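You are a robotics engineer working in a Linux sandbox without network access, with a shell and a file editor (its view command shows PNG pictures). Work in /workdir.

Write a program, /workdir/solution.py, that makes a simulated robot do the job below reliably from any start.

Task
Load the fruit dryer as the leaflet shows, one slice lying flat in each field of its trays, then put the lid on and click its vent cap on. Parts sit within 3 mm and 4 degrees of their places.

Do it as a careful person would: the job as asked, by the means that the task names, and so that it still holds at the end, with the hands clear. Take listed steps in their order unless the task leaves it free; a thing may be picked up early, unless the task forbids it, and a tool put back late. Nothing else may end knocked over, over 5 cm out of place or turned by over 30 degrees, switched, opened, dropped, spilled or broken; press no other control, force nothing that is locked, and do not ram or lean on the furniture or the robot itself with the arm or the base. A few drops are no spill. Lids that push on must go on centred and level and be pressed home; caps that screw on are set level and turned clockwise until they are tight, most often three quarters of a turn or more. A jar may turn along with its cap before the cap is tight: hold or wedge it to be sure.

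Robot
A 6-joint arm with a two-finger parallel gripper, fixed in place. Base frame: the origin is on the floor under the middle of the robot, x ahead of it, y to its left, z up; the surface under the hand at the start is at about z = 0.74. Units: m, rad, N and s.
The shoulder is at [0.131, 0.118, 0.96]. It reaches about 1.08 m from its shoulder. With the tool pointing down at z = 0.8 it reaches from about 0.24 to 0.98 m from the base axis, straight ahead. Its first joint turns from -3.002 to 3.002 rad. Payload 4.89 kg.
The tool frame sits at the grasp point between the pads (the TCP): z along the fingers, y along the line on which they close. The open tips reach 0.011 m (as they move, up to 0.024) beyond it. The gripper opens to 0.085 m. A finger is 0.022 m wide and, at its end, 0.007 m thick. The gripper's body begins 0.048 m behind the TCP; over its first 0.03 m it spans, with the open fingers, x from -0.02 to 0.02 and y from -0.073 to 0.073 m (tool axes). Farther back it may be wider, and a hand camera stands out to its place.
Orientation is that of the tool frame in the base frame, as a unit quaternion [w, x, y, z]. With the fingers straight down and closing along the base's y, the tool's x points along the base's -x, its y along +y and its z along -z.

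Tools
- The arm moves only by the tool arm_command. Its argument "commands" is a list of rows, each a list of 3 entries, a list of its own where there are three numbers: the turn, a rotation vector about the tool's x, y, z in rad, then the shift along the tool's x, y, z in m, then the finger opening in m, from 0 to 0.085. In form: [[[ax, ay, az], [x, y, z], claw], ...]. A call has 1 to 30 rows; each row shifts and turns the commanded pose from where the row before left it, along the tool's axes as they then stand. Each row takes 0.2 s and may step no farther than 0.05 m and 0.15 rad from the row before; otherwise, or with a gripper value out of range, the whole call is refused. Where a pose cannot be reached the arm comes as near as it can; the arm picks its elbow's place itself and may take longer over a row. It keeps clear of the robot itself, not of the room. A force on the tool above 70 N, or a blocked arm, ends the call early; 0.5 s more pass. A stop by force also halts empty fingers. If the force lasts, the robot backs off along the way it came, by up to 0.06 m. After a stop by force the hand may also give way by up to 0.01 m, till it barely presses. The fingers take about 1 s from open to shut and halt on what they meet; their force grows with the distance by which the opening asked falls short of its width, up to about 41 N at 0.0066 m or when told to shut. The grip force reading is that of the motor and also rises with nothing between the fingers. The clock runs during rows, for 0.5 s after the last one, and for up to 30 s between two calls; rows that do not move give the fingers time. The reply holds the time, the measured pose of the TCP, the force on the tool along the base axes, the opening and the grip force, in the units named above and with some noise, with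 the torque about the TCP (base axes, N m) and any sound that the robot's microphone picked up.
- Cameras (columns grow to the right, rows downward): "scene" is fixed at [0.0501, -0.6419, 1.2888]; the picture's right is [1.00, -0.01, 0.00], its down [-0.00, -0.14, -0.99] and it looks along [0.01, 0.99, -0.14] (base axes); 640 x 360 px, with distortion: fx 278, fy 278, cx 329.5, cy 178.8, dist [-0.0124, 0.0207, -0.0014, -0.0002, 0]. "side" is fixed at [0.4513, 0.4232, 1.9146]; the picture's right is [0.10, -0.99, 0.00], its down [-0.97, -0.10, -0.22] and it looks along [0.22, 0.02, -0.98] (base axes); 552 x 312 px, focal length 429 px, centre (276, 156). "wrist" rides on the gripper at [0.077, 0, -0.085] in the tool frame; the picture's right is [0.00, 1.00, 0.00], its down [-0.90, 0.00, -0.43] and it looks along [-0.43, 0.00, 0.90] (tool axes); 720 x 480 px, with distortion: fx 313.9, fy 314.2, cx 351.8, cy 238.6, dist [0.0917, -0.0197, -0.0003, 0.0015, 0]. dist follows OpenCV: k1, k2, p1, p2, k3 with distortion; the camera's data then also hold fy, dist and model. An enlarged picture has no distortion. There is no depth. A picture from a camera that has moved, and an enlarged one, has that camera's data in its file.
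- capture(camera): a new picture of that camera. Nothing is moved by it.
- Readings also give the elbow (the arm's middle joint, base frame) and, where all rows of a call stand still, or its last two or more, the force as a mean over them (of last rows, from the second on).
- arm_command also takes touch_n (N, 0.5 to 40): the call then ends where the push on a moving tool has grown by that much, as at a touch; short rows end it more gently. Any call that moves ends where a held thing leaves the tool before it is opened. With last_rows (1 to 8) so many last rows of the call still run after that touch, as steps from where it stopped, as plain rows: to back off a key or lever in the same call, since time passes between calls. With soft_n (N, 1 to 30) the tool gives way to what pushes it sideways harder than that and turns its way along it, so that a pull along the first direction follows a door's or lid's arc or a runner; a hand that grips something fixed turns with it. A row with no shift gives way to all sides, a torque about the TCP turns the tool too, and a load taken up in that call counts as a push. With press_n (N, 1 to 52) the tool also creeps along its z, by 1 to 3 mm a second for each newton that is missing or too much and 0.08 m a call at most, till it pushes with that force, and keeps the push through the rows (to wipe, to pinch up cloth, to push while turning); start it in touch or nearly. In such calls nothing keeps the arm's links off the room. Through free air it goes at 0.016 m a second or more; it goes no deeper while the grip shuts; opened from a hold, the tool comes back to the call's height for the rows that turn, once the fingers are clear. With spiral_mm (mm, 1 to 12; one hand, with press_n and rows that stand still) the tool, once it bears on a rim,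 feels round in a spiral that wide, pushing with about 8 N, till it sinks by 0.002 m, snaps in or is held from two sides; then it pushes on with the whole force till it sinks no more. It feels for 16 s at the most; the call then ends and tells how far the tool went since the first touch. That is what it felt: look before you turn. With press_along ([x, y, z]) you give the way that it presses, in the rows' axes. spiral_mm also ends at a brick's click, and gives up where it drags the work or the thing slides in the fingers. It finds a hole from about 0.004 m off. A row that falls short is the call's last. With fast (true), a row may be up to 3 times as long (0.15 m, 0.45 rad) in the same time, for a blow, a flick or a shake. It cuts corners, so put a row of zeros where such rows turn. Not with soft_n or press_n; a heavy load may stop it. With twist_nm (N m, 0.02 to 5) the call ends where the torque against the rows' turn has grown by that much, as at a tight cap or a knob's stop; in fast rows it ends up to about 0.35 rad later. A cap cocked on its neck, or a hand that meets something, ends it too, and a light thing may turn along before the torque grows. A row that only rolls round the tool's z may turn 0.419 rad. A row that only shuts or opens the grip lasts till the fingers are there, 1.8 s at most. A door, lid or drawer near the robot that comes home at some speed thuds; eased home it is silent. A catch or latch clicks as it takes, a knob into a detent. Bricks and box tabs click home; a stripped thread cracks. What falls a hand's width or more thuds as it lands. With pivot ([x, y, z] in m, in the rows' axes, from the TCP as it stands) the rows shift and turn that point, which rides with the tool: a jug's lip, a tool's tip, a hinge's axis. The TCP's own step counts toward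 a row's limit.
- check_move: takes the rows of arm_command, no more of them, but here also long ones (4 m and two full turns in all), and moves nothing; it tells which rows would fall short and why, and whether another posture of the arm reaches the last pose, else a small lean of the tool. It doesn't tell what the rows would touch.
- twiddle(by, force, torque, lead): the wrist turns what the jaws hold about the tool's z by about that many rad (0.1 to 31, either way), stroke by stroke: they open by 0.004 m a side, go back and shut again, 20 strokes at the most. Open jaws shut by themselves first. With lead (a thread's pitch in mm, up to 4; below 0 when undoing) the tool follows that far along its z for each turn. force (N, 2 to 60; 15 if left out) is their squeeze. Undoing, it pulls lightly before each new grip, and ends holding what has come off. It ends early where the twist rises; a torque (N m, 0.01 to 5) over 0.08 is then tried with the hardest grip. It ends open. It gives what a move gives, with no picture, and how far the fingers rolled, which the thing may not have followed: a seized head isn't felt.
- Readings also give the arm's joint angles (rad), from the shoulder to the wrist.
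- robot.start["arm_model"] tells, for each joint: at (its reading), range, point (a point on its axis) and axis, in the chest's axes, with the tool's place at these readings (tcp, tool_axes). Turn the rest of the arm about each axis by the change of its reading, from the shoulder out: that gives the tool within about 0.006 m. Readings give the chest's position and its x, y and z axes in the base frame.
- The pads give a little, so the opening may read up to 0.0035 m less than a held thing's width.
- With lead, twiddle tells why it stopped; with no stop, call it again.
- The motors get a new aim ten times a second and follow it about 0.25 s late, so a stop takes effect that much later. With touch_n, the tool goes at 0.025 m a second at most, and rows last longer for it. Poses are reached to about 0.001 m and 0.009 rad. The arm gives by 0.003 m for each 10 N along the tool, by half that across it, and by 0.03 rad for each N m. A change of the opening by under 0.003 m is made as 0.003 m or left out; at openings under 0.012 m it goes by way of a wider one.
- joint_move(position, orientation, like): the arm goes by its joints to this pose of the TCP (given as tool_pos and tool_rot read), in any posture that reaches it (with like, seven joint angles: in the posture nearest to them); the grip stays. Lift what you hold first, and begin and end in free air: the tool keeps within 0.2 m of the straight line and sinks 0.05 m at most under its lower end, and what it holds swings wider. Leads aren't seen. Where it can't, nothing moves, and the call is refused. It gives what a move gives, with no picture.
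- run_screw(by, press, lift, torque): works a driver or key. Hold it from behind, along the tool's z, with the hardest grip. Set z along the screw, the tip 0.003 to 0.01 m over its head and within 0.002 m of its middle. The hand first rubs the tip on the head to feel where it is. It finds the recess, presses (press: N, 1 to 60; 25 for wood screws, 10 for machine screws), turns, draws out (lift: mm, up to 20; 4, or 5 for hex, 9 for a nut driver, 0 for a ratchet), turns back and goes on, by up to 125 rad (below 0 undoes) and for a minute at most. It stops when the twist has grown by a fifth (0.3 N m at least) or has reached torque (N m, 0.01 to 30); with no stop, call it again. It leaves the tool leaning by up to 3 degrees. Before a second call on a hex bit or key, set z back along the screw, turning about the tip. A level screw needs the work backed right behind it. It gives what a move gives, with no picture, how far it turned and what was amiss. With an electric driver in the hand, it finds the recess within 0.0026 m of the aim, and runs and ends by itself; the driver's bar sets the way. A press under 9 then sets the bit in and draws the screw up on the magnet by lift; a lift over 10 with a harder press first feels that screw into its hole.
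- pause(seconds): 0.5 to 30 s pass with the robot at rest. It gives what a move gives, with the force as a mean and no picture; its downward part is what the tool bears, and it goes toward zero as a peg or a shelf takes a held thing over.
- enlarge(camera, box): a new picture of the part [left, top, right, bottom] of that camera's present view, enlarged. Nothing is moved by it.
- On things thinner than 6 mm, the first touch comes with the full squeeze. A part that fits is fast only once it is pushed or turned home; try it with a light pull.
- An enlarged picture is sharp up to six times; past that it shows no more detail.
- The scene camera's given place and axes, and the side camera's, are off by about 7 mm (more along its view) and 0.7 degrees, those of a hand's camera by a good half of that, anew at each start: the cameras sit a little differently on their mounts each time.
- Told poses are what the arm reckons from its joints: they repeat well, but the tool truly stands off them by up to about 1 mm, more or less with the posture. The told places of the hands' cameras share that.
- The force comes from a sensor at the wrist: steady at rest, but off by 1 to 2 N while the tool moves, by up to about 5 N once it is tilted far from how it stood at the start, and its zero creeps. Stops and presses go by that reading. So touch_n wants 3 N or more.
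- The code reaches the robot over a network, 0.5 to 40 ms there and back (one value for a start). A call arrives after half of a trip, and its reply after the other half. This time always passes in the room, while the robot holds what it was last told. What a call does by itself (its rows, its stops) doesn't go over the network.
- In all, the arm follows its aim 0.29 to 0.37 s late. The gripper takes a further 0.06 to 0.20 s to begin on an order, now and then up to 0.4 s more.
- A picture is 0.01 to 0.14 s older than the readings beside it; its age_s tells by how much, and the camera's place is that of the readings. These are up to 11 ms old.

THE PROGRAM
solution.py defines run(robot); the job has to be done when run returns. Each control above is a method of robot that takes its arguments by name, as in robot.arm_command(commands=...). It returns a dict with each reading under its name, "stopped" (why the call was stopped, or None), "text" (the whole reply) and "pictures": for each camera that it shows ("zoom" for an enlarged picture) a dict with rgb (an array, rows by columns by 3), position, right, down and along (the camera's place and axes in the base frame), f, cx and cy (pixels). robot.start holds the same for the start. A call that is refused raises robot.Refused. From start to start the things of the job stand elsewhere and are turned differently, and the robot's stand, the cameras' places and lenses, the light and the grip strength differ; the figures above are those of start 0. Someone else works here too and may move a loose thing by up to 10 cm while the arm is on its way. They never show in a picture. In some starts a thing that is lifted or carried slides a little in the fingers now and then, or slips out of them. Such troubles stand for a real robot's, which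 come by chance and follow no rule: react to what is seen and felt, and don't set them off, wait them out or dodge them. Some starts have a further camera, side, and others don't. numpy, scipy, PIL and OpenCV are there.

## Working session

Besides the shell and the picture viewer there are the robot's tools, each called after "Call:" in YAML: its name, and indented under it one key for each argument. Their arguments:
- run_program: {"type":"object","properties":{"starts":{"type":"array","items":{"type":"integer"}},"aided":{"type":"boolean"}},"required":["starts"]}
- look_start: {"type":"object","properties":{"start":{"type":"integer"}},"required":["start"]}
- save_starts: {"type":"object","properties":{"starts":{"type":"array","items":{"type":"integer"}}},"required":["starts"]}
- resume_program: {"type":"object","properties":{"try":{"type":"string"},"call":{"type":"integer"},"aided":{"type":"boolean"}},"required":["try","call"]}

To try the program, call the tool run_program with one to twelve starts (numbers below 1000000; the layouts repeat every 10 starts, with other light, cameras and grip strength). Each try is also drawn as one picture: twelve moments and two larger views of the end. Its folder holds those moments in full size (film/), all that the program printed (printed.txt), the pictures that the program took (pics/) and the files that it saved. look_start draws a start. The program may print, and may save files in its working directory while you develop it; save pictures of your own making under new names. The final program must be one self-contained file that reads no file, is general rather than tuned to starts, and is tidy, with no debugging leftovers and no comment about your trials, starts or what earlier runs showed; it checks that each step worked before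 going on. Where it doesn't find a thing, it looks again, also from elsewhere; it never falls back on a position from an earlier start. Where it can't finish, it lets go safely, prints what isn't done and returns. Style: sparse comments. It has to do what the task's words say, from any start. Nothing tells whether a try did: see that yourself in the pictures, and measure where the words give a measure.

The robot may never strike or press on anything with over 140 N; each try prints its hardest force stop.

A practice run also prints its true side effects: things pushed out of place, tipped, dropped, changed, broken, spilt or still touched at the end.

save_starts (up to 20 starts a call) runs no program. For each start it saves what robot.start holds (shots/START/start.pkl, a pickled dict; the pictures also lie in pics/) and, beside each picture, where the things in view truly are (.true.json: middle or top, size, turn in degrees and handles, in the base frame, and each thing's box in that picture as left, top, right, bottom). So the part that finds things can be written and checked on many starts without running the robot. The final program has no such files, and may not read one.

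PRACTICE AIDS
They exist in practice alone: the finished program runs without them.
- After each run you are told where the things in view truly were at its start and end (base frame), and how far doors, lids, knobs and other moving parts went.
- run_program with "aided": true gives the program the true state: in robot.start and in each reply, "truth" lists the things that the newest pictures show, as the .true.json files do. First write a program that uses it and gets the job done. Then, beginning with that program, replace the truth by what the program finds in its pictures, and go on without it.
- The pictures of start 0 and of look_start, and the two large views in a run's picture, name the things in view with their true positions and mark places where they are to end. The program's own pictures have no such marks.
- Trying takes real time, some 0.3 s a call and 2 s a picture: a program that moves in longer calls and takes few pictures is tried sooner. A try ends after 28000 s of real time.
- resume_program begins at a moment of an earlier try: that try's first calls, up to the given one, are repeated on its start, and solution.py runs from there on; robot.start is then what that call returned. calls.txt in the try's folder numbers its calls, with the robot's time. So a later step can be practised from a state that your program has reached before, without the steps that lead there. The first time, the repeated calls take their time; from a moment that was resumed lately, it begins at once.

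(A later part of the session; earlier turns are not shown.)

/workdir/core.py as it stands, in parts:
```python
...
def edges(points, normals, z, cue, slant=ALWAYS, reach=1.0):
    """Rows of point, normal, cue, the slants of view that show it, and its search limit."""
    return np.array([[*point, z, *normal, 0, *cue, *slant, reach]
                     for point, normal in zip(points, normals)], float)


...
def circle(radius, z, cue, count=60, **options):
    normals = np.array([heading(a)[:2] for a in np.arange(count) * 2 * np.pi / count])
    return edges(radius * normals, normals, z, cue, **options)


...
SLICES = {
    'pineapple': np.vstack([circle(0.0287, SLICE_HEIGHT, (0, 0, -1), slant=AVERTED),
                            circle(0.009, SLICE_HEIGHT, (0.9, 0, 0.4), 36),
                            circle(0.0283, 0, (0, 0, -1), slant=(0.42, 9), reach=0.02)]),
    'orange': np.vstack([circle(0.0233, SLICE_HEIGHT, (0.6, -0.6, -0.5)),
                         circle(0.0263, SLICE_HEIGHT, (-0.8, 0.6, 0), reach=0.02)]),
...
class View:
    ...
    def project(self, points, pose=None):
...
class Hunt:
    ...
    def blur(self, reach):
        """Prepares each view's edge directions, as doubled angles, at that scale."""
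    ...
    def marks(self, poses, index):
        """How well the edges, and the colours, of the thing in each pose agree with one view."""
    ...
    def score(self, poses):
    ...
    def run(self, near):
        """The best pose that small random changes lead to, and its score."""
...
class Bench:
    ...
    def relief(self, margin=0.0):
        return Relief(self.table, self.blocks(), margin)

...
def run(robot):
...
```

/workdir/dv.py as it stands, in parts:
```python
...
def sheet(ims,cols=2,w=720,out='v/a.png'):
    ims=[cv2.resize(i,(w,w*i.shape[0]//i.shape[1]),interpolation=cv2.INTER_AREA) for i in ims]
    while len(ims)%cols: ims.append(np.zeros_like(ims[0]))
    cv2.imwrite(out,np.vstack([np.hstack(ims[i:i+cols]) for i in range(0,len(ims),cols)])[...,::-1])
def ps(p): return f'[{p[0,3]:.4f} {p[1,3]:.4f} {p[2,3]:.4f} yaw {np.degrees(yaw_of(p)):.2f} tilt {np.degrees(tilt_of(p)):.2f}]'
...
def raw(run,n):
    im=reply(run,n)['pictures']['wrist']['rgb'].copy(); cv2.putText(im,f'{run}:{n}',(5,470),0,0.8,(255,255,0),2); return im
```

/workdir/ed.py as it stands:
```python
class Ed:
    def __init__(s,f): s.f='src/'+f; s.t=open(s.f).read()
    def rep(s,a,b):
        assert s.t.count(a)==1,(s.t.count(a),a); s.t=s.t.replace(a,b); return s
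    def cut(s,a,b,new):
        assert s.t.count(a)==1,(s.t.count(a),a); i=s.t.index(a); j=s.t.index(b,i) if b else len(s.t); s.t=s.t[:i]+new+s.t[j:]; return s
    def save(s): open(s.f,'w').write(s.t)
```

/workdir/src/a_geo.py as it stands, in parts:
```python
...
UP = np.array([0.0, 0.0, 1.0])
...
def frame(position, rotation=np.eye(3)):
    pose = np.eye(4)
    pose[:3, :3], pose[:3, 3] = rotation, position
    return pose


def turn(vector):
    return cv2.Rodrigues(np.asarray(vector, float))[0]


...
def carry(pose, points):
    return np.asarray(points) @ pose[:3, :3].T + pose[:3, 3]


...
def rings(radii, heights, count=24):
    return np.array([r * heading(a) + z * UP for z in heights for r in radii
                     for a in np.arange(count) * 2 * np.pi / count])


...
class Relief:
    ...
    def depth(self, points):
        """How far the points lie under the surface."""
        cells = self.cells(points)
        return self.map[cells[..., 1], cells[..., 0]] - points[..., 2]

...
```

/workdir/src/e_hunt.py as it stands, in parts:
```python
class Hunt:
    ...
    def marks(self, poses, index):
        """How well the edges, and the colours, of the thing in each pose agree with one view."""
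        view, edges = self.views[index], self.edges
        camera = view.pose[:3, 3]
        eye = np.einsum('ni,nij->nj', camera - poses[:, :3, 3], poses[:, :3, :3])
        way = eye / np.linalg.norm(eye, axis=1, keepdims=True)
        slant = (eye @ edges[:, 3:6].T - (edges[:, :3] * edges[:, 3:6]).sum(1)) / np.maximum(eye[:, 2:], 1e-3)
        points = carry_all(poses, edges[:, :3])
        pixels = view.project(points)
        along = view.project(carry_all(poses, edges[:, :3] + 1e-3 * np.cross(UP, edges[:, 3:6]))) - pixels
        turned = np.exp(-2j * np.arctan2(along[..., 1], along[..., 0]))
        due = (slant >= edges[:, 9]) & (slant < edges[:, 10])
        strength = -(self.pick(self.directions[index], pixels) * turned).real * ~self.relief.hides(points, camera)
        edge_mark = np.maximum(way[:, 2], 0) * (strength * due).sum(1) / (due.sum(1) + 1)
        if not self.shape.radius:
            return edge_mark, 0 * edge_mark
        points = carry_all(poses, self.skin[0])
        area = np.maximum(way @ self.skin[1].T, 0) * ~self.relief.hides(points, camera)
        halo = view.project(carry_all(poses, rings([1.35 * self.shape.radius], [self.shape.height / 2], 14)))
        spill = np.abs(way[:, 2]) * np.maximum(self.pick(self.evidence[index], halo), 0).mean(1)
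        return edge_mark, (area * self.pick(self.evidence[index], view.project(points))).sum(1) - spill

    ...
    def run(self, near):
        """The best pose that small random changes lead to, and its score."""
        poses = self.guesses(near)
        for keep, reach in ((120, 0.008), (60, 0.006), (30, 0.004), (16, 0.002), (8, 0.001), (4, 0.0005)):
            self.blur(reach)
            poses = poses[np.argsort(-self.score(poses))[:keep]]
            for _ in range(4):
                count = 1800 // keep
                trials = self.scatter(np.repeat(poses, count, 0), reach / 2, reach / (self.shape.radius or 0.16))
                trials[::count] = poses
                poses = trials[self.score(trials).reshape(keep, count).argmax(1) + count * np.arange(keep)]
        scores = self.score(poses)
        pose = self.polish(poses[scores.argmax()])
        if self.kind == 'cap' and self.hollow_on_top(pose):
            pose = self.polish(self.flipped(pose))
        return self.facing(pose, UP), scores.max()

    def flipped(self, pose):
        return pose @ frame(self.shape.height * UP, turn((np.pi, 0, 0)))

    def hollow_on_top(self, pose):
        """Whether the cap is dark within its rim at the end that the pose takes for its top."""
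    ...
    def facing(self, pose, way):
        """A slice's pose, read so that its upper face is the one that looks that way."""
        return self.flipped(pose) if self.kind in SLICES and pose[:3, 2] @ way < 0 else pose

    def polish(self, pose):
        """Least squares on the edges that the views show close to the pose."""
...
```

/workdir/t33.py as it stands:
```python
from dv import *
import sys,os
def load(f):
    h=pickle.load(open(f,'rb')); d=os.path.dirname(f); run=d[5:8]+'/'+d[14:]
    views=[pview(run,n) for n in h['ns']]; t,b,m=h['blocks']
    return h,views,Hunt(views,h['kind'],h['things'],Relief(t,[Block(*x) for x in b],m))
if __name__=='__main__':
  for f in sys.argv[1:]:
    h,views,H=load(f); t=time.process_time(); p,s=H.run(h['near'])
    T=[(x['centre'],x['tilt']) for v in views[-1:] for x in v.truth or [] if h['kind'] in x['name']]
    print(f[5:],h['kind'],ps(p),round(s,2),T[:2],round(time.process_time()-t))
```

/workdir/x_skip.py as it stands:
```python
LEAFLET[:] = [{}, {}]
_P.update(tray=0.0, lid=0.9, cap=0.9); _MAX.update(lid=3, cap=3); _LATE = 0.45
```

```bash
cd /workdir; cat src/b_vis.py; python - <<'E'
from dv import *
sheet([raw('23/6',n) for n in (80,81,82,83)])
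E
```

```text
# ---------------------------------------------------------------- the parts' edges

# An edge's cue is how the Lab colour changes across it, outward; ANY takes any change.
LIGHTER, DARKER, ANY = (1, 0, 0), (-1, 0, 0), (0, 0, 0)
ALWAYS, FACING, AVERTED = (-9, 9), (0.1, 9), (-9, 0.1)


def edges(points, normals, z, cue, slant=ALWAYS, reach=1.0):
    """Rows of point, normal, cue, the slants of view that show it, and its search limit."""
    return np.array([[*point, z, *normal, 0, *cue, *slant, reach]
                     for point, normal in zip(points, normals)], float)


def bar(axis, at, side, half, z, cue, step=0.005, **options):
    along = np.linspace(-half, half, int(2 * half / step) + 1)
    order = slice(None, None, -1 if axis else 1)
    return edges([(at, t)[order] for t in along], [(side, 0)[order]] * len(along), z, cue, **options)


def outline(inset, z, cue, **options):
    half = (HALF_LENGTH - inset, HALF_WIDTH - inset)
    return np.vstack([bar(axis, side * half[axis], side, half[1 - axis] - 0.009, z, cue, 0.003, **options)
                      for axis in (0, 1) for side in (-1, 1)])


def circle(radius, z, cue, count=60, **options):
    normals = np.array([heading(a)[:2] for a in np.arange(count) * 2 * np.pi / count])
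    return edges(radius * normals, normals, z, cue, **options)


GRILLE = np.vstack([circle(r, BASE_HEIGHT, ANY) for r in np.arange(0.008, 0.056, 0.002)])
BASE = np.vstack(
    [outline(0.010, BASE_HEIGHT, DARKER, slant=(-9, 0.45)),
     outline(0.007, BASE_HEIGHT + LIP, DARKER, slant=(0.75, 9))]
    + [circle(r + step, BASE_HEIGHT + 0.0005, cue, 40, reach=0.0035)
       for r in (0.028, 0.044, 0.052) for step, cue in ((0, DARKER), (0.004, LIGHTER))])
TRAY_RIM = np.vstack([outline(WALL_WIDTH, TRAY_PITCH + LIP, LIGHTER),
                      outline(0, TRAY_PITCH, DARKER, slant=(-0.9, 0.03))])
TRAY = np.vstack(
    [TRAY_RIM, outline(0, 0, DARKER, slant=(0.03, 9), reach=0.02)]
    + [bar(0, k * SLAT_PITCH + side * 0.0023, side, 0.06, FLOOR, DARKER, 0.017, slant=(-9, 0.2), reach=0.02)
       for k in range(-11, 12) if abs(k) != 4 for side in (-1, 1)]
    + [bar(1, side * SPINE_WIDTH / 2, side, 0.1, SPINE_TOP, ANY, slant=AVERTED, reach=0.003) for side in (-1, 1)])
TRAY_ENDS = TRAY_RIM[TRAY_RIM[:, 3] != 0]
RIB_FEET = np.array(list(product((-RIB_AT, RIB_AT), np.outer((-1, 1), np.linspace(0.012, 0.065, 12)).flat, [FLOOR])))
LID_FRAME = np.vstack([outline(0, FRAME_TOP, (0, 0.3, 1)), outline(0.005, FRAME_TOP, (0, -0.3, -1))])
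NECK = np.vstack([circle(NECK_BORE, NECK_TOP, LIGHTER, 90, slant=AVERTED),
                  circle(NECK_BORE, NECK_TOP, ANY, 45, slant=FACING, reach=0.02),
                  circle(NECK_RADIUS, NECK_TOP, ANY, 45, slant=AVERTED, reach=0.003)])
LID = np.vstack([NECK, outline(0, FRAME_TOP, ANY, slant=(-9, 0.03)), outline(0, 0, ANY, slant=(0.03, 9)),
                 outline(0.005, FRAME_TOP, ANY, slant=(-0.1, 9), reach=0.02),
                 outline(0.003, 0, ANY, slant=(-9, -0.2), reach=0.02)])
CAP = np.vstack([circle(CAP_RADIUS, CAP_HEIGHT, (0, 1, 0.3), slant=(-9, 0)),
                 circle(CAP_RADIUS, 0, (0, 1, 0.3), slant=(0, 9))])
SLICE_OUTLINES = {fruit: circle(SLICE_RADIUS[fruit], SLICE_HEIGHT, cue) for fruit, cue in
                  (('pineapple', (0, 0, -1)), ('orange', (0, -0.7, -0.7)), ('kiwi', (0, 0.7, -0.7)))}
SLICES = {
    'pineapple': np.vstack([circle(0.0287, SLICE_HEIGHT, (0, 0, -1), slant=AVERTED),
                            circle(0.009, SLICE_HEIGHT, (0.9, 0, 0.4), 36),
                            circle(0.0283, 0, (0, 0, -1), slant=(0.42, 9), reach=0.02)]),
    'orange': np.vstack([circle(0.0233, SLICE_HEIGHT, (0.6, -0.6, -0.5)),
                         circle(0.0263, SLICE_HEIGHT, (-0.8, 0.6, 0), reach=0.02)]),
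    'kiwi': np.vstack([circle(0.0224, SLICE_HEIGHT, (0, 1, 0)),
                       circle(0.007, SLICE_HEIGHT, (-0.8, -0.6, 0), 24, reach=0.02)]),
}
# The least and the greatest hue, and the least richness, of a tint.
COLOURS = {'orange': (30, 73, 0.55), 'pineapple': (63, 93, 0.3), 'kiwi': (93, 135, 0.3), 'cap': (140, 220, 0.35)}

# How far a pose may be from its guess: x, y, z, then turns about them.
LYING = np.array([0.02, 0.02, 0.0003, 0.002, 0.002, 0.2])
LOOSE = np.array([0.02, 0.02, 0.02, 0.2, 0.2, 0.2])


# ---------------------------------------------------------------- vision

def tool_pose(reply):
    w, x, y, z = reply['tool_rot']
    return frame(reply['tool_pos'], Rotation.from_quat([x, y, z, w]).as_matrix())


def camera_pose(picture):
    axes = np.column_stack([picture[name] for name in ('right', 'down', 'along')])
    return frame(picture['position'], Rotation.from_matrix(axes).as_matrix())


class View:
    """One picture of the hand camera."""

    def __init__(self, reply, mount, balance):
        picture = reply['pictures']['wrist']
        self.tool, self.told = tool_pose(reply), camera_pose(picture)
        self.pose = self.told @ mount
        self.focal = np.array([picture['f'], picture.get('fy', picture['f'])])
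        self.centre = np.array([picture['cx'], picture['cy']])
        self.dist = picture.get('dist', np.zeros(5))
        rgb = picture['rgb'].astype(np.float32) * np.float32(balance)
        self.clear = np.zeros(rgb.shape[:2], np.uint8)
        self.clear[3:-3, 3:-3] = 1
        for hull in hand_hulls(reply['width']):
            self.hide(carry(self.tool, hull))
        self.rgb = rgb * np.float32(0.6 / max(np.percentile(rgb[self.clear > 0].mean(1), 85), 1))
        self.lab = cv2.cvtColor(np.clip(self.rgb, 0, 1), cv2.COLOR_RGB2Lab)
        smooth = cv2.GaussianBlur(self.lab, (0, 0), 0.8)
        self.slopes = [cv2.Sobel(smooth, cv2.CV_32F, dx, 1 - dx, scale=1 / 8) for dx in (1, 0)]

    def project(self, points, pose=None):
        pose = self.pose if pose is None else pose
        local = (points - pose[:3, 3]) @ pose[:3, :3]
        x, y = np.moveaxis(local[..., :2] / np.maximum(local[..., 2:], 1e-3), -1, 0)
        k1, k2, p1, p2, k3 = self.dist
        r2 = np.minimum(x * x + y * y, 2.5)
        gain = 1 + r2 * (k1 + r2 * (k2 + r2 * k3))
        bent = np.stack([x * gain + 2 * p1 * x * y + p2 * (r2 + 2 * x * x),
                         y * gain + 2 * p2 * x * y + p1 * (r2 + 2 * y * y)], -1)
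        return np.clip(bent * self.focal + self.centre, -5000, 5000)

    def coloured(self, kind, share=1.0):
        """Where the picture has the hue of a fruit or of the cap, and that share of its richness."""
        red, yellow = np.moveaxis(tint(cv2.GaussianBlur(self.rgb, (0, 0), 1)), -1, 0)
        least, most, richness = COLOURS[kind]
        hue = np.degrees(np.arctan2(yellow, red)) % 360
        return (hue > least) & (hue < most) & (np.hypot(red, yellow) > share * richness)

    def without_fruit(self):
        flesh = np.any([self.coloured(fruit) for fruit in SLICES], axis=0).astype(np.uint8)
        flesh = cv2.morphologyEx(flesh, cv2.MORPH_OPEN, np.ones((7, 7)))
        view = copy(self)
        view.clear = self.clear * (1 - cv2.dilate(flesh, np.ones((7, 7))))
        return view

    def hide(self, points):
        first, second = np.triu_indices(len(points))
        pixels = self.project((points[first] + points[second]) / 2)
        hull = cv2.convexHull(pixels.round().astype(np.int32))
        cv2.fillConvexPoly(self.clear, hull, 0)
        cv2.polylines(self.clear, [hull], True, 0, 5)

    @staticmethod
    def sample(image, pixels):
        grid = pixels.astype(np.float32)
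        if not grid.size:
            return np.zeros(grid.shape[:-1] + image.shape[2:], image.dtype)
        if grid.ndim == 2:
            return cv2.remap(image, grid[None], None, cv2.INTER_LINEAR)[0]
        return cv2.remap(image, grid, None, cv2.INTER_LINEAR)

    def shows(self, points):
        return self.sample(self.clear, self.project(np.atleast_2d(points))) > 0

    def colour(self, points):
        """The colours at those of the points that are in view."""
        return self.sample(self.rgb, self.project(points))[self.shows(points)]

    def strips(self, model, pose, reach, count):
        """The strength of an edge along a short line across each visible edge point."""
        model = model[model[:, 11] >= reach]
        points, normals, axis = carry(pose, model[:, :3]), model[:, 3:6] @ pose[:3, :3].T, pose[:3, 2]
        eye = self.pose[:3, 3] - points
        slant = (eye * normals).sum(1) / np.maximum(eye @ axis, 1e-3)
        seen = (slant >= model[:, 9]) & (slant < model[:, 10]) & self.shows(points)
        model, points, normals = model[seen], points[seen], normals[seen]
        pixels = self.project(points)
        along = self.project(points + 1e-3 * np.cross(axis, normals)) - pixels
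        along /= np.linalg.norm(along, axis=1, keepdims=True) + 1e-9
        across = along[:, ::-1] * (1, -1)
        scale = ((self.project(points + 1e-3 * normals) - pixels) * across).sum(1) * 1e3
        across *= np.sign(scale)[:, None]
        step = np.maximum(np.abs(scale) * reach, 2) / (count // 2)
        grid = pixels[:, None] + np.outer(step, np.arange(count) - count // 2)[..., None] * across[:, None]
        slope = sum(self.sample(image, grid + shift * along[:, None]) * across[:, None, i:i + 1]
                    for i, image in enumerate(self.slopes) for shift in (-1.5, 0, 1.5)) / 3
        cue = model[:, None, 6:9]
        strength = np.where(cue.any(2), (slope * cue).sum(2), np.linalg.norm(slope, axis=2))
        return Trace(model, pixels, across), step, strength * self.sample(self.clear, grid)

    def trace(self, model, pose, reach):
        """The edge points found within reach, and the plain ones looked for."""
        line, step, strength = self.strips(model, pose, reach, 21)
        middle = strength[:, 1:-1]
        peak = (middle >= strength[:, :-2]) & (middle > strength[:, 2:]) & (middle > 0.6)
        rank = peak * np.sqrt(np.abs(middle)) * (1 - 0.5 * np.linspace(-0.9, 0.9, 19) ** 2)
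        found = np.flatnonzero(rank.any(1))
        best = rank[found].argmax(1) + 1
        before, top, after = (strength[found, best + k] for k in (-1, 0, 1))
        offset = step[found] * (best - 10 + (before - after) / (2 * (before - 2 * top + after)))
        pixels = line.pixels[found] + offset[:, None] * line.across[found]
        return Trace(line.model[found], pixels, line.across[found]), line.model[line.model[:, 11] == 1]

    def misfit(self, trace, pose, camera=None):
        return ((self.project(carry(pose, trace.model[:, :3]), camera) - trace.pixels) * trace.across).sum(1)

    def plan(self, z, around, span, cell):
        """The picture laid on the plane at height z, and where it shows that plane."""
        steps = np.arange(-int(span / cell) * 2, int(span / cell) * 2) * cell / 2 + cell / 4
        x, y = np.meshgrid(around[0] + steps, around[1] + steps, indexing='ij')
        pixels = self.project(np.dstack([x, y, np.full_like(x, z)]))
        lab, clear = (cv2.resize(self.sample(image, pixels), None, fx=0.5, fy=0.5, interpolation=cv2.INTER_AREA)
                      for image in (self.lab, self.clear))
        return lab, cv2.erode(clear, np.ones((5, 5))), np.array(around[:2]) + steps[0] + cell / 4

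    def scan(self, model, z, yaws=(0.0,), around=None, within=0.4, count=4):
        """Level poses at height z where the model's edges fit best, with their scores."""
        cell, top = 0.002, np.median(model[:, 2])
        if around is None:
            around = self.pose[:3, 3] + self.pose[:3, 2] * 0.6 * (self.pose[2, 3] - z)
        half = int(np.hypot(*model[:, :2].T).max() / cell) + 2
        lab, clear, origin = self.plan(z + top, around, within + half * cell, cell)
        lab = cv2.GaussianBlur(lab, (0, 0), 0.6)
        dx, dy = (cv2.Sobel(lab, cv2.CV_32F, 1 - i, i, scale=1 / 8) for i in (1, 0))
        cue = model[0, 6:9]
        if cue.any():
            first, second = (d @ np.float32(cue) for d in (dx, dy))
            size = np.hypot(first, second) + 1.0
        else:
            first, second = (dx * dx - dy * dy).sum(2), 2 * (dx * dy).sum(2)
            size = (dx * dx + dy * dy).sum(2) + 1.0
        fields = [field * clear / size for field in (first, second)]
        best, best_yaw = np.full(clear.shape, -1.0), np.zeros(clear.shape)
        for yaw in yaws:
            cells = tuple((carry(level((0, 0, 0), yaw), model[:, :3])[:, :2] / cell + half).round().astype(int).T)
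            angle = (np.arctan2(model[:, 4], model[:, 3]) + yaw) * (1 if cue.any() else 2)
            sign = np.sign(model[:, 6:9] @ cue) if cue.any() else 1
            score = 0
            for field, part in zip(fields, (np.cos(angle), np.sin(angle))):
                kernel = np.zeros((2 * half + 1,) * 2, np.float32)
                np.add.at(kernel, cells, sign * part / len(model))
                score = score + cv2.filter2D(field, -1, kernel, borderType=cv2.BORDER_CONSTANT)
            best_yaw[score > best] = yaw
            best = np.maximum(best, score)
        best[:half] = best[-half:] = best[:, :half] = best[:, -half:] = -1
        places = []
        for _ in range(count):
            row, column = np.unravel_index(best.argmax(), best.shape)
            place = (*(origin + cell * np.array([row, column])), z)
            places.append((best[row, column], level(place, best_yaw[row, column])))
            cv2.circle(best, (int(column), int(row)), half // 2, -1, -1)
        return places


Trace = namedtuple('Trace', 'model pixels across')
Fit = namedtuple('Fit', 'pose support spread')


def slopes_of(function, values):
    errors = function(values)
    steps = 1e-6 * np.eye(len(values))
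    return errors, np.column_stack([(function(values + step) - errors) / 1e-6 for step in steps])


def search(view, model, guess, leeway, reach):
    """The best of many poses within reach of the guess, by rounds of drawing and picking."""
    line, step, strength = view.strips(model, guess, reach, 61)
    if len(step) < 8:
        return guess
    _, slopes = slopes_of(lambda change: view.misfit(line, altered(guess, change)) / step, np.zeros(6))
    spread = np.minimum(leeway, 18 / (np.abs(slopes).max(0) + 1e-9))
    worth = np.pad(np.maximum(strength, 0) / (np.abs(strength) + 1.5), ((0, 0), (1, 1)))
    random, best = np.random.default_rng(0), np.zeros((1, 6))
    for blur, scatter in ((2.5, 1.0), (2.0, 0.4), (1.5, 0.2), (1.0, 0.1), (0.7, 0.05)):
        draws = best[random.integers(len(best), size=1200)] + scatter * spread * random.normal(size=(1200, 6))
        draws = np.vstack([best, draws])
        cells = np.clip(draws @ slopes.T + 31.5, 0, 62).astype(int)
        score = gaussian_filter1d(worth, blur)[np.arange(len(step)), cells].mean(1)
        best = draws[np.argsort(0.002 * ((draws / leeway) ** 2).sum(1) - score)[:30]]
    return altered(guess, best[0])


def solve(misfit, values, leeway, softnesses):
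    """Least squares in pixels that heeds errors less the more they exceed the softness."""
    for softness in softnesses:
        errors, slopes = slopes_of(misfit, values)
        weighted = slopes.T * min(4.0, 200 / len(errors)) / (1 + (errors / softness) ** 2)
        information = weighted @ slopes + np.diag(leeway ** -2.0)
        values = values - np.linalg.solve(information, weighted @ errors + values / leeway ** 2)
    return values, np.linalg.inv(information)


def fit(view, model, guess, leeway, reach=0.006):
    """The pose near the guess that lays the model's edges on those in the view."""
    change = change_to(search(view, model, guess, leeway, reach) if reach > 0.003 else guess, guess)
    for reach in (0.003, 0.002, 0.0012):
        trace, sought = view.trace(model, altered(guess, change), reach)
        if min(len(trace.model), len(sought)) < 8:
            return Fit(guess, 0.0, np.inf)
        change, variance = solve(lambda values: view.misfit(trace, altered(guess, values)), change, leeway,
                                 np.maximum(reach * np.array([600, 400, 250, 250]), 0.6))
    pose = altered(guess, change)
    distance = np.linalg.norm(carry(pose, trace.model[:, :3]) - view.pose[:3, 3], axis=1)
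    close = np.abs(view.misfit(trace, pose)) < np.maximum(1, 0.0006 * view.focal[0] / distance)
    met = trace.model[close & (trace.model[:, 11] == 1)]
    met, sought = ((rows[:, 3:5] @ [(1, -1, 0, 0), (0, 0, 1, -1)] > 0.7).sum(0) for rows in (met, sought))
    weakest = min(met[sought >= 8] / sought[sought >= 8], default=0)
    return Fit(pose, (2 * met.sum() / sought.sum() + weakest) / 3, np.sqrt(np.linalg.eigvalsh(variance[:2, :2]).max()))


def tint(colours):
    """Logarithms of red over green and of green over blue."""
    return -np.diff(np.log(np.maximum(colours, 0) + 0.02), axis=-1)


def teal(colours):
    """The share of the colours that are those of the knob and the cap."""
    red, yellow = tint(colours).T
    return ((red < -0.35) & (np.abs(yellow) < 0.3)).sum() / max(len(colours), 30)


def slatted(view, pose):
    """The share of a tray's floor where the slats are lighter than the gaps beside them."""
    slats = np.array([(k * SLAT_PITCH, side * y, FLOOR) for k in range(-10, 11) if abs(k) != 4
                      for y in np.linspace(0.02, 0.06, 5) for side in (-1, 1)])
    slat, left, right = (view.sample(view.lab, view.project(carry(pose, slats + (shift, 0, 0))))[:, 0]
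                         for shift in (0, SLAT_PITCH / 2, -SLAT_PITCH / 2))
    shown = view.shows(carry(pose, slats))
    return (shown & (slat > np.maximum(left, right) + 2)).sum() / max(shown.sum(), 150)


def in_step(view, pose):
    """How well a tray's dark ribs and its ends, which unlike the slats do not repeat, fit the view."""
    points = [carry(pose, RIB_FEET + shift) for shift in (0.002 * UP, (SLAT_PITCH, 0, 0), (-SLAT_PITCH, 0, 0))]
    shown = np.all([view.shows(some) for some in points], axis=0)
    rib, left, right = (view.sample(view.lab, view.project(some))[:, 0] for some in points)
    trace, sought = view.trace(TRAY_ENDS, pose, 0.002)
    return ((shown & (rib < 0.85 * np.maximum(left, right))).sum() / max(shown.sum(), 16)
            + (np.abs(view.misfit(trace, pose)) < 2).sum() / max(len(sought), 30))


def roughness(view, pose):
    """How fast the lightness typically changes within a part's outline."""
    points = carry(pose, list(product(np.linspace(-0.095, 0.095, 24), np.linspace(-0.06, 0.06, 16), [0.008])))
    pixels = view.project(points[view.shows(points)])
    return np.median(np.r_[np.hypot(*(view.sample(image, pixels)[:, 0] for image in view.slopes)), 9])


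def has_flesh(view, fruit, pose):
    """Whether the colour there, leaving out glare, is that of the fruit."""
    tints = tint(view.colour(carry(pose, rings((0.013, 0.016, 0.019), [SLICE_HEIGHT]))))
    if len(tints) < 30:
        return False
    richness = np.hypot(*tints.T)
    red, yellow = np.median(tints[richness >= np.median(richness)], axis=0)
    least, most, _ = COLOURS[fruit]
    return np.hypot(red, yellow) > 0.3 and least < np.degrees(np.arctan2(yellow, red)) < most
```

View /workdir/v/a.png

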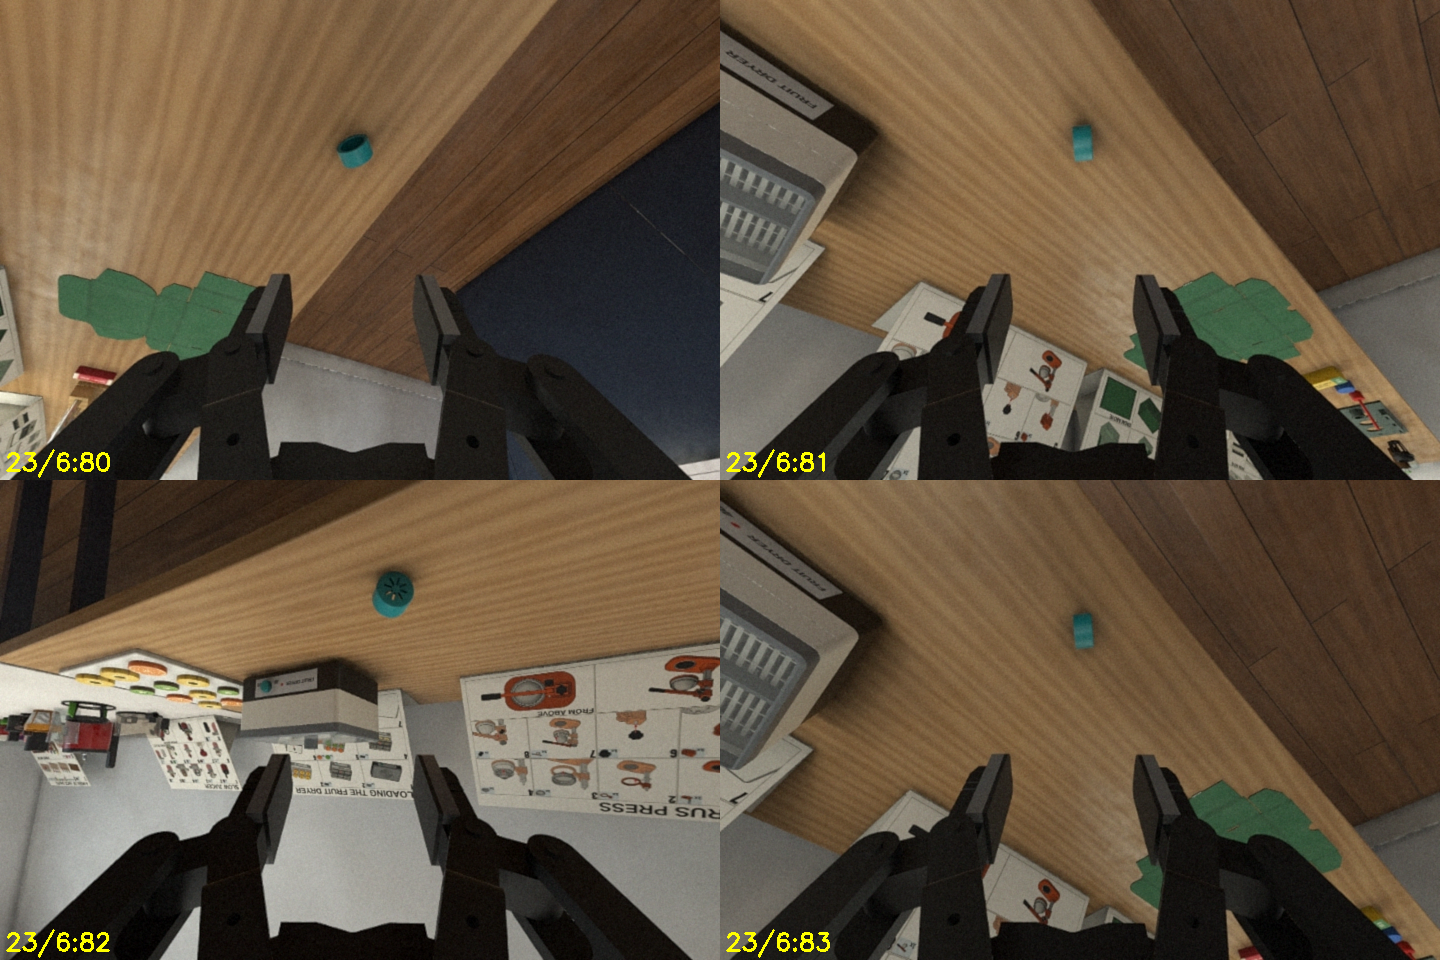

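```bash
cd /workdir; ls runs/023_start6/h*.pkl | tr '\n' ' '; cat > t35.py <<'E'
from t33 import *
f=sys.argv[1]
h,views,H=load(f)
p,s=H.run(h['near']); print(h['ns'],ps(p),s, ps(h['found'][0]))
c=carry(p,0.01*UP)
# side-lying candidates
rng=np.random.default_rng(0)
P=[]
for yaw in np.arange(0,6.28,0.1):
  R=turn(yaw*UP)@turn((0,np.pi/2,0))
  for dx in np.arange(-.012,.0121,.002):
    for dy in np.arange(-.012,.0121,.002):
      P.append(frame(np.r_[c[0]+dx,c[1]+dy,H.relief.depth(np.r_[c[:2],0][None])[0]+0.019]-0.01*R[:,2],R))
P=np.array(P)
for reach in (0.008,0.002,0.0005):
  H.blur(reach); S=H.score(P); b=P[S.argmax()]
  print(reach,'side',ps(b),b[:3,2],S.max(),np.array([H.marks(b[None],i) for i in range(4)])[...,0].T.round(2).tolist())
  print('   found',H.score(p[None]),np.array([H.marks(p[None],i) for i in range(4)])[...,0].T.round(2).tolist())
ims=[]
for q in (p,b):
  for v in views:
    im=np.clip(v.rgb*255*1.2,0,255).astype(np.uint8); k=6; m=v.project(c[None])[0].astype(int)
    x0,y0=max(m[0]-35,0),max(m[1]-35,0); im=cv2.resize(im[y0:y0+70,x0:x0+70],None,fx=k,fy=k,interpolation=cv2.INTER_CUBIC)
    for z,col in ((0,(255,0,0)),(0.02,(255,255,0))):
      for u in v.project(carry(q,rings([0.019],[z],40))): cv2.circle(im,tuple(((u-(x0,y0)+.5)*k).astype(int)),1,col,-1)
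    ims.append(im)
sheet(ims,4,300)
E
python t35.py runs/023_start6/h083.pkl
```

```text
runs/023_start6/h016.pkl runs/023_start6/h035.pkl runs/023_start6/h039.pkl runs/023_start6/h047.pkl runs/023_start6/h051.pkl runs/023_start6/h055.pkl runs/023_start6/h063.pkl runs/023_start6/h076.pkl runs/023_start6/h080.pkl runs/023_start6/h084.pkl runs/023_start6/h088.pkl runs/023_start6/h092.pkl runs/023_start6/h096.pkl runs/023_start6/h100.pkl runs/023_start6/h104.pkl runs/023_start6/h108.pkl runs/023_start6/h112.pkl runs/023_start6/h116.pkl runs/023_start6/h120.pkl runs/023_start6/h124.pkl runs/023_start6/h128.pkl runs/023_start6/h132.pkl runs/023_start6/h136.pkl runs/023_start6/h140.pkl runs/023_start6/h144.pkl runs/023_start6/h152.pkl runs/023_start6/h160.pkl runs/023_start6/h164.pkl Traceback (most recent call last):
  File "/workdir/t35.py", line 3, in <module>
    h,views,H=load(f)
              ~~~~^^^
  File "/workdir/t33.py", line 4, in load
    h=pickle.load(open(f,'rb')); d=os.path.dirname(f); run=d[5:8]+'/'+d[14:]
                  ~~~~^^^^^^^^
FileNotFoundError: [Errno 2] No such file or directory: 'runs/023_start6/h083.pkl'
```

View /workdir/v/a.png

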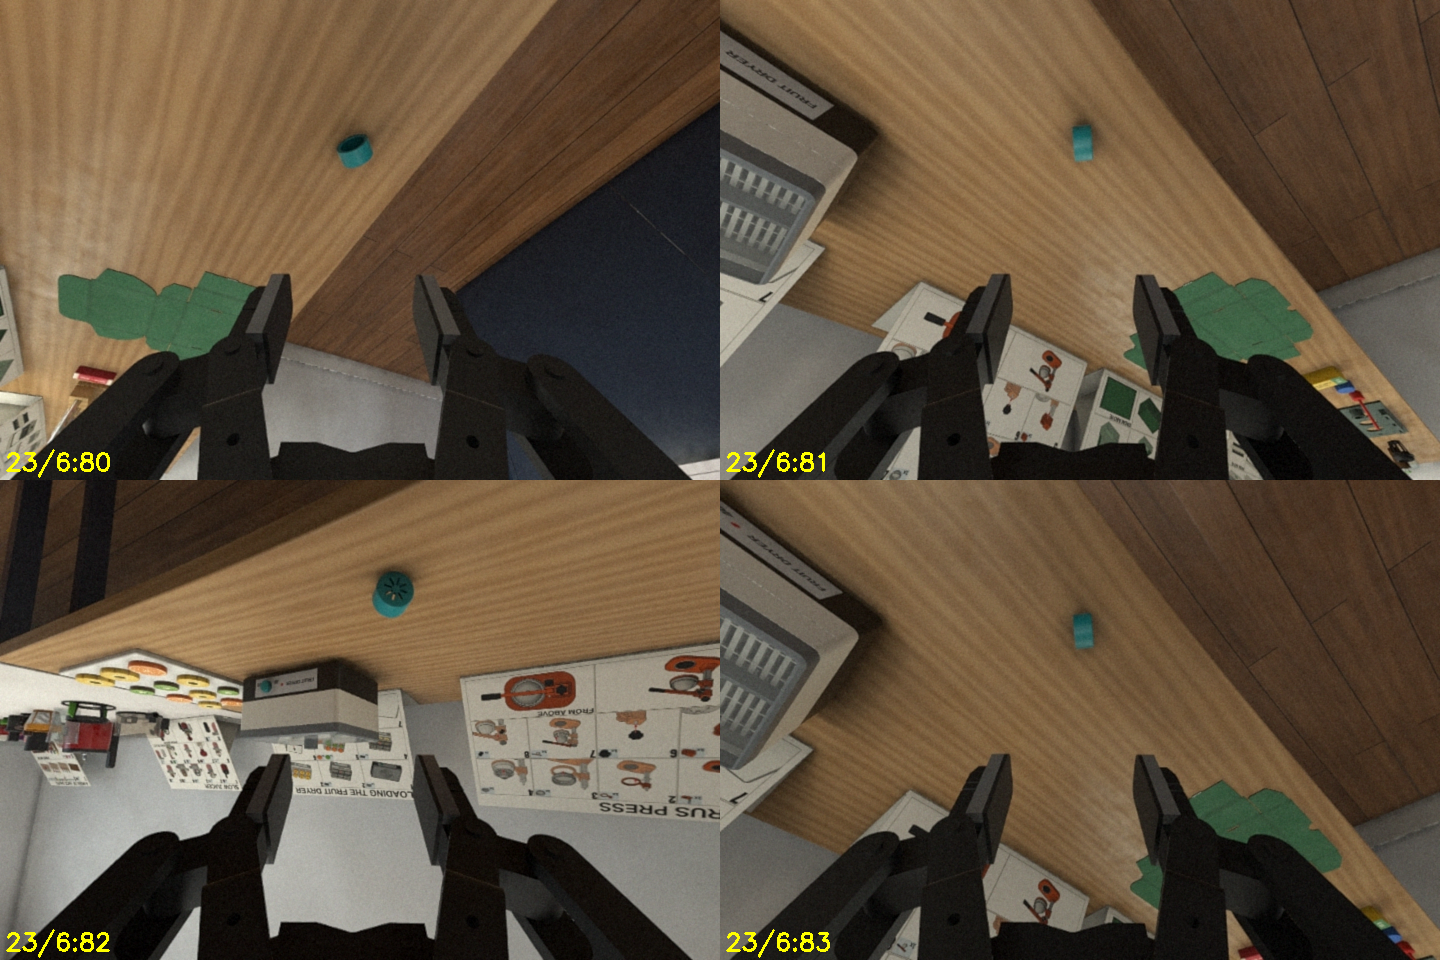

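```bash
cd /workdir; python t35.py runs/023_start6/h080.pkl
```

```text
[80, 81, 82, 83] [0.5428 0.7329 0.7491 yaw -103.84 tilt 23.98] 0.9518356937934424 [0.5428 0.7329 0.7491 yaw -103.84 tilt 23.98]
0.008 side [0.5453 0.7294 0.7588 yaw 148.97 tilt 90.00] [-0.8569  0.5155  0.    ] 0.8094984153715329 [[0.0, 0.05, 0.77, 0.02], [0.62, 0.48, 0.85, 0.46]]
   found [1.0423] [[0.66, 0.65, 0.71, 0.7], [0.41, 0.05, 0.89, 0.09]]
0.002 side [0.5448 0.7266 0.7588 yaw 143.24 tilt 90.00] [-0.8011  0.5985  0.    ] 0.8054248272034132 [[0.0, 0.02, 0.77, -0.01], [0.51, 0.56, 0.83, 0.55]]
   found [0.8956] [[0.58, 0.44, 0.7, 0.42], [0.41, 0.05, 0.89, 0.09]]
0.0005 side [0.5448 0.7266 0.7588 yaw 143.24 tilt 90.00] [-0.8011  0.5985  0.    ] 0.8036659208108239 [[0.0, 0.02, 0.76, -0.01], [0.51, 0.56, 0.83, 0.55]]
   found [0.8698] [[0.56, 0.4, 0.68, 0.39], [0.41, 0.05, 0.89, 0.09]]
```

View /workdir/v/a.png

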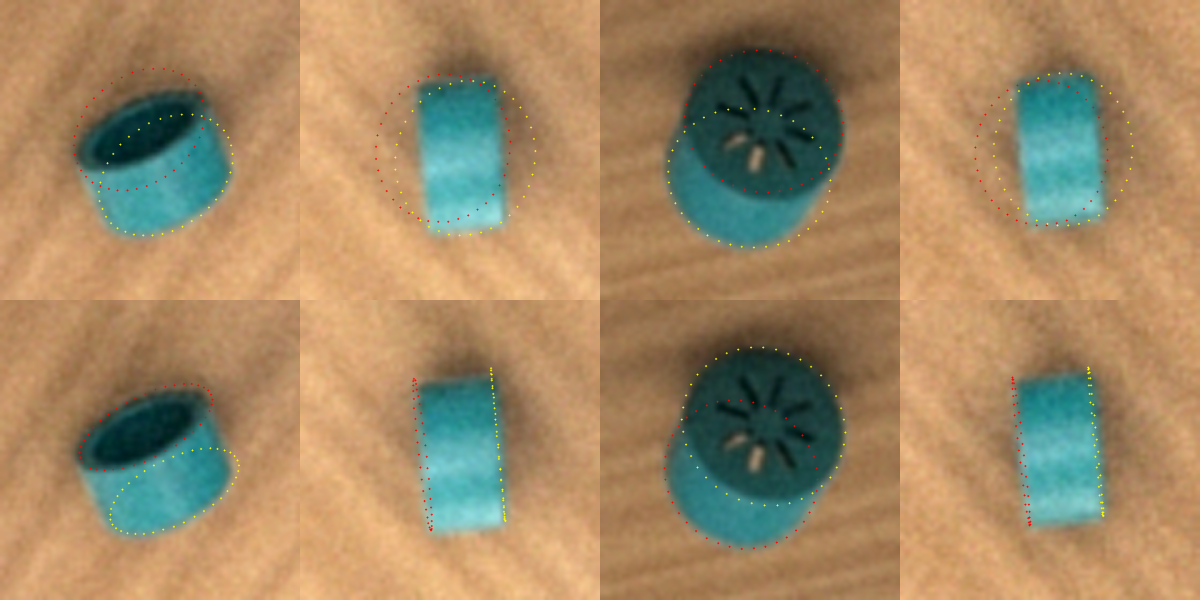

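```bash
cd /workdir; python - <<'E'
from ed import Ed
e=Ed('e_hunt.py')
e.rep("""        slant = (eye @ edges[:, 3:6].T - (edges[:, :3] * edges[:, 3:6]).sum(1)) / np.maximum(eye[:, 2:], 1e-3)
""","""        slant = np.clip((eye @ edges[:, 3:6].T - (edges[:, :3] * edges[:, 3:6]).sum(1)) / eye[:, 2:], -8, 8)
""")
e.rep("""        edge_mark = np.maximum(way[:, 2], 0) * (strength * due).sum(1) / (due.sum(1) + 1)
""","""        weight = 0.8 if self.kind == 'cap' else np.maximum(way[:, 2], 0)
        edge_mark = weight * (strength * due).sum(1) / (due.sum(1) + 1)
""")
e.rep("""        pose = self.polish(poses[scores.argmax()])
        if self.kind == 'cap' and self.hollow_on_top(pose):
            pose = self.polish(self.flipped(pose))
        return self.facing(pose, UP), scores.max()
""","""        pose = self.facing(self.polish(poses[scores.argmax()]), UP)
        return self.flipped(pose) if self.kind == 'cap' and self.hollow_on_top(pose) else pose, scores.max()
""")
e.rep('''        """A slice's pose, read so that its upper face is the one that looks that way."""
        return self.flipped(pose) if self.kind in SLICES and pose[:3, 2] @ way < 0 else pose''','''        """A round thing's pose, read so that its upper face is the one that looks that way."""
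        return self.flipped(pose) if self.shape.radius and pose[:3, 2] @ way < 0 else pose''')
e.save()
E
python build.py dbg.py x_drop.py x_skip.py
cat > t36.py <<'E'
from t33 import *
import glob
fs_=[f for f in sorted(glob.glob('runs/02[23]_start*/h*.pkl')) if pickle.load(open(f,'rb'))['kind']=='cap']
k=int(sys.argv[1])
for f in fs_[k::2]:
    h,views,H=load(f); p,s=H.run(h['near'])
    print(f[5:],ps(p),round(s,2),'| old',ps(h['found'][0]),round(h['found'][1],2),flush=True)
E
(OMP_NUM_THREADS=1 python t36.py 0 > o0.txt &  OMP_NUM_THREADS=1 python t36.py 1 > o1.txt; wait); sort o0.txt o1.txt
```

```text
022_start0/h152.pkl [0.6482 0.6777 0.7398 yaw 138.59 tilt 1.87] 1.61 | old [0.6482 0.6777 0.7398 yaw -84.91 tilt 2.04] 1.66
022_start0/h160.pkl [0.6851 0.6085 0.7397 yaw -89.31 tilt 2.90] 1.11 | old [0.6851 0.6085 0.7397 yaw -53.34 tilt 2.90] 1.23
022_start0/h165.pkl [0.6855 0.6084 0.7394 yaw -34.91 tilt 3.92] 1.18 | old [0.6854 0.6083 0.7394 yaw 143.39 tilt 3.54] 1.28
022_start0/h170.pkl [0.6848 0.6086 0.7404 yaw 78.71 tilt 2.29] 1.19 | old [0.6848 0.6086 0.7403 yaw -78.13 tilt 2.68] 1.23
022_start0/h176.pkl [0.6847 0.6083 0.7402 yaw -82.89 tilt 2.74] 1.33 | old [0.6847 0.6084 0.7402 yaw 69.86 tilt 2.96] 1.36
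022_start0/h180.pkl [0.6848 0.6083 0.7402 yaw 125.02 tilt 2.04] 1.37 | old [0.6848 0.6082 0.7402 yaw -69.87 tilt 2.27] 1.41
022_start0/h186.pkl [0.6851 0.6085 0.7394 yaw 13.86 tilt 3.23] 1.24 | old [0.6851 0.6085 0.7393 yaw 26.58 tilt 3.32] 1.37
022_start0/h192.pkl [0.6851 0.6087 0.7397 yaw -80.86 tilt 3.85] 1.28 | old [0.6851 0.6086 0.7396 yaw -21.55 tilt 3.79] 1.39
022_start0/h198.pkl [0.6849 0.6085 0.7396 yaw -108.20 tilt 2.22] 1.37 | old [0.6849 0.6085 0.7396 yaw -77.79 tilt 2.37] 1.4
022_start0/h202.pkl [0.6850 0.6087 0.7396 yaw -91.75 tilt 3.29] 1.16 | old [0.6850 0.6087 0.7395 yaw -91.07 tilt 3.40] 1.28
022_start4/h124.pkl [0.6454 0.7032 0.7414 yaw 112.28 tilt 4.20] 1.68 | old [0.6454 0.7031 0.7414 yaw 164.12 tilt 3.93] 1.79
022_start4/h132.pkl [0.6742 0.6415 0.7416 yaw -153.41 tilt 4.24] 1.61 | old [0.6742 0.6415 0.7416 yaw -45.76 tilt 4.18] 1.67
022_start9/h112.pkl [0.6053 0.7959 0.7619 yaw -43.44 tilt 175.04] 0.89 | old [0.6054 0.7983 0.7416 yaw -135.09 tilt 7.03] 0.96
022_start9/h116.pkl [0.6050 0.7963 0.7621 yaw 96.52 tilt 177.46] 1.6 | old [0.6056 0.7971 0.7422 yaw -15.08 tilt 3.19] 1.61
022_start9/h124.pkl [0.6632 0.6714 0.7622 yaw -77.41 tilt 177.23] 1.02 | old [0.6641 0.6717 0.7423 yaw 23.97 tilt 2.77] 1.12
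022_start9/h132.pkl [0.7658 0.4579 0.9117 yaw -44.54 tilt 179.09] 1.66 | old [0.7661 0.4580 0.8917 yaw -44.23 tilt 0.91] 1.71
023_start12/h070.pkl [0.6604 0.6943 0.7399 yaw 114.72 tilt 1.13] 1.64 | old [0.6604 0.6943 0.7399 yaw 12.39 tilt 0.95] 1.69
023_start12/h078.pkl [0.7271 0.5512 0.8723 yaw -2.16 tilt 1.35] 1.76 | old [0.7271 0.5511 0.8723 yaw -130.82 tilt 1.27] 1.82
023_start12/h082.pkl [0.5653 0.7071 0.7394 yaw 29.17 tilt 2.26] 1.24 | old [0.5653 0.7070 0.7395 yaw -148.31 tilt 2.29] 1.31
023_start12/h090.pkl [0.6551 0.5797 0.7393 yaw -95.38 tilt 2.98] 1.7 | old [0.6551 0.5797 0.7393 yaw 82.54 tilt 2.87] 1.83
023_start12/h096.pkl [0.6551 0.5800 0.7392 yaw -112.94 tilt 3.07] 1.6 | old [0.6551 0.5800 0.7392 yaw -113.43 tilt 3.06] 1.73
023_start12/h102.pkl [0.6552 0.5801 0.7392 yaw -42.02 tilt 3.59] 1.34 | old [0.6552 0.5801 0.7392 yaw -61.00 tilt 3.82] 1.46
023_start12/h108.pkl [0.6549 0.5799 0.7395 yaw -28.80 tilt 3.40] 1.36 | old [0.6549 0.5799 0.7395 yaw -156.09 tilt 3.22] 1.49
023_start12/h112.pkl [0.5652 0.7069 0.7394 yaw -119.28 tilt 2.21] 1.71 | old [0.5652 0.7069 0.7394 yaw 150.42 tilt 2.09] 1.85
023_start6/h076.pkl [0.5879 0.7011 0.7608 yaw 140.13 tilt 177.26] 1.6 | old [0.5878 0.7011 0.7609 yaw -145.98 tilt 177.37] 1.66
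023_start6/h080.pkl [0.5447 0.7270 0.7590 yaw -127.30 tilt 89.27] 1.35 | old [0.5428 0.7329 0.7491 yaw -103.84 tilt 23.98] 0.95
023_start6/h084.pkl [0.4962 0.7142 0.7596 yaw -166.18 tilt 90.35] 1.37 | old [0.4958 0.7271 0.7467 yaw -8.86 tilt 21.68] 1.11
023_start6/h088.pkl [0.5126 0.7348 0.7587 yaw 61.95 tilt 89.92] 1.26 | old [0.5046 0.7449 0.7442 yaw 51.46 tilt 20.60] 1.03
023_start6/h092.pkl [0.5123 0.7590 0.7591 yaw -74.49 tilt 90.84] 1.24 | old [0.5034 0.7618 0.7481 yaw -153.18 tilt 29.15] 0.99
023_start6/h096.pkl [0.4967 0.7292 0.7592 yaw 60.16 tilt 89.92] 1.36 | old [0.4844 0.7390 0.7488 yaw 163.60 tilt 23.35] 0.97
023_start6/h100.pkl [0.5534 0.7180 0.7593 yaw 59.78 tilt 90.47] 1.33 | old [0.5427 0.7287 0.7492 yaw 144.23 tilt 25.22] 0.94
023_start6/h104.pkl [0.5335 0.7319 0.7581 yaw -80.24 tilt 89.59] 1.26 | old [0.5465 0.7366 0.7460 yaw -137.78 tilt 18.49] 1.07
023_start6/h108.pkl [0.5326 0.7168 0.7588 yaw -128.68 tilt 89.75] 1.27 | old [0.5269 0.7241 0.7446 yaw -157.04 tilt 8.39] 1.03
023_start6/h112.pkl [0.5381 0.7226 0.7586 yaw 72.84 tilt 89.05] 1.33 | old [0.5283 0.7290 0.7492 yaw -74.08 tilt 20.03] 0.96
023_start6/h116.pkl [0.5474 0.7278 0.7589 yaw 78.57 tilt 89.02] 1.32 | old [0.5376 0.7343 0.7491 yaw 156.84 tilt 22.77] 0.97
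023_start6/h120.pkl [0.5448 0.7258 0.7587 yaw -133.75 tilt 89.61] 1.29 | old [0.5402 0.7342 0.7457 yaw -127.29 tilt 13.45] 1.04
023_start6/h124.pkl [0.5397 0.7218 0.7591 yaw -149.71 tilt 89.94] 1.32 | old [0.5384 0.7300 0.7477 yaw 104.61 tilt 14.38] 0.96
023_start6/h128.pkl [0.5347 0.7210 0.7590 yaw -153.26 tilt 90.34] 1.3 | old [0.5350 0.7305 0.7486 yaw 25.58 tilt 20.73] 1.0
023_start6/h132.pkl [0.5341 0.7188 0.7597 yaw -0.80 tilt 89.84] 1.28 | old [0.5381 0.7316 0.7431 yaw 61.00 tilt 18.98] 1.06
023_start6/h136.pkl [0.5236 0.7244 0.7584 yaw -56.79 tilt 89.94] 1.29 | old [0.5338 0.7314 0.7494 yaw 176.12 tilt 18.96] 1.02
023_start6/h140.pkl [0.5236 0.7262 0.7581 yaw -21.76 tilt 87.01] 1.3 | old [0.5299 0.7423 0.7457 yaw -158.67 tilt 31.67] 0.96
023_start6/h144.pkl [0.5420 0.6963 0.7398 yaw 22.03 tilt 2.90] 1.6 | old [0.5420 0.6963 0.7398 yaw -89.96 tilt 2.86] 1.64
023_start6/h152.pkl [0.6378 0.6006 0.7394 yaw 53.26 tilt 4.60] 1.68 | old [0.6378 0.6006 0.7394 yaw -43.52 tilt 4.56] 1.8
023_start6/h160.pkl [0.7451 0.4932 0.8724 yaw 100.81 tilt 0.52] 1.55 | old [0.7451 0.4932 0.8725 yaw -104.78 tilt 0.58] 1.51
023_start6/h164.pkl [0.5379 0.7319 0.7396 yaw 173.41 tilt 3.14] 1.61 | old [0.5379 0.7319 0.7396 yaw 147.67 tilt 3.17] 1.66
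023_start7/h054.pkl [0.6981 0.6179 0.7399 yaw 173.36 tilt 2.96] 1.29 | old [0.6982 0.6179 0.7398 yaw -60.18 tilt 3.15] 1.4
023_start7/h060.pkl [0.6979 0.6184 0.7405 yaw 3.69 tilt 3.14] 1.28 | old [0.6979 0.6184 0.7405 yaw -73.83 tilt 3.12] 1.39
023_start7/h066.pkl [0.6982 0.6178 0.7404 yaw 50.89 tilt 3.46] 1.12 | old [0.6982 0.6177 0.7404 yaw 46.76 tilt 3.41] 1.23
023_start7/h072.pkl [0.6982 0.6181 0.7403 yaw -167.09 tilt 3.43] 1.12 | old [0.6982 0.6181 0.7403 yaw 81.19 tilt 3.48] 1.23
023_start7/h076.pkl [0.5578 0.7165 0.7404 yaw -110.07 tilt 2.76] 1.7 | old [0.5578 0.7165 0.7404 yaw 93.85 tilt 2.76] 1.84
023_start7/h084.pkl [0.6239 0.6336 0.7404 yaw -117.91 tilt 3.35] 1.71 | old [0.6239 0.6336 0.7404 yaw 10.31 tilt 3.17] 1.86
023_start7/h092.pkl [0.7559 0.4739 0.8830 yaw 120.06 tilt 32.26] 1.52 | old [0.7559 0.4739 0.8829 yaw 75.11 tilt 32.24] 1.52
023_start7/h096.pkl [0.5564 0.7182 0.7405 yaw 158.53 tilt 3.39] 1.71 | old [0.5564 0.7182 0.7406 yaw 108.02 tilt 3.30] 1.85
023_start9/h070.pkl [0.6381 0.7139 0.7400 yaw -158.82 tilt 2.09] 1.05 | old [0.6381 0.7139 0.7400 yaw 125.66 tilt 2.28] 1.13
```

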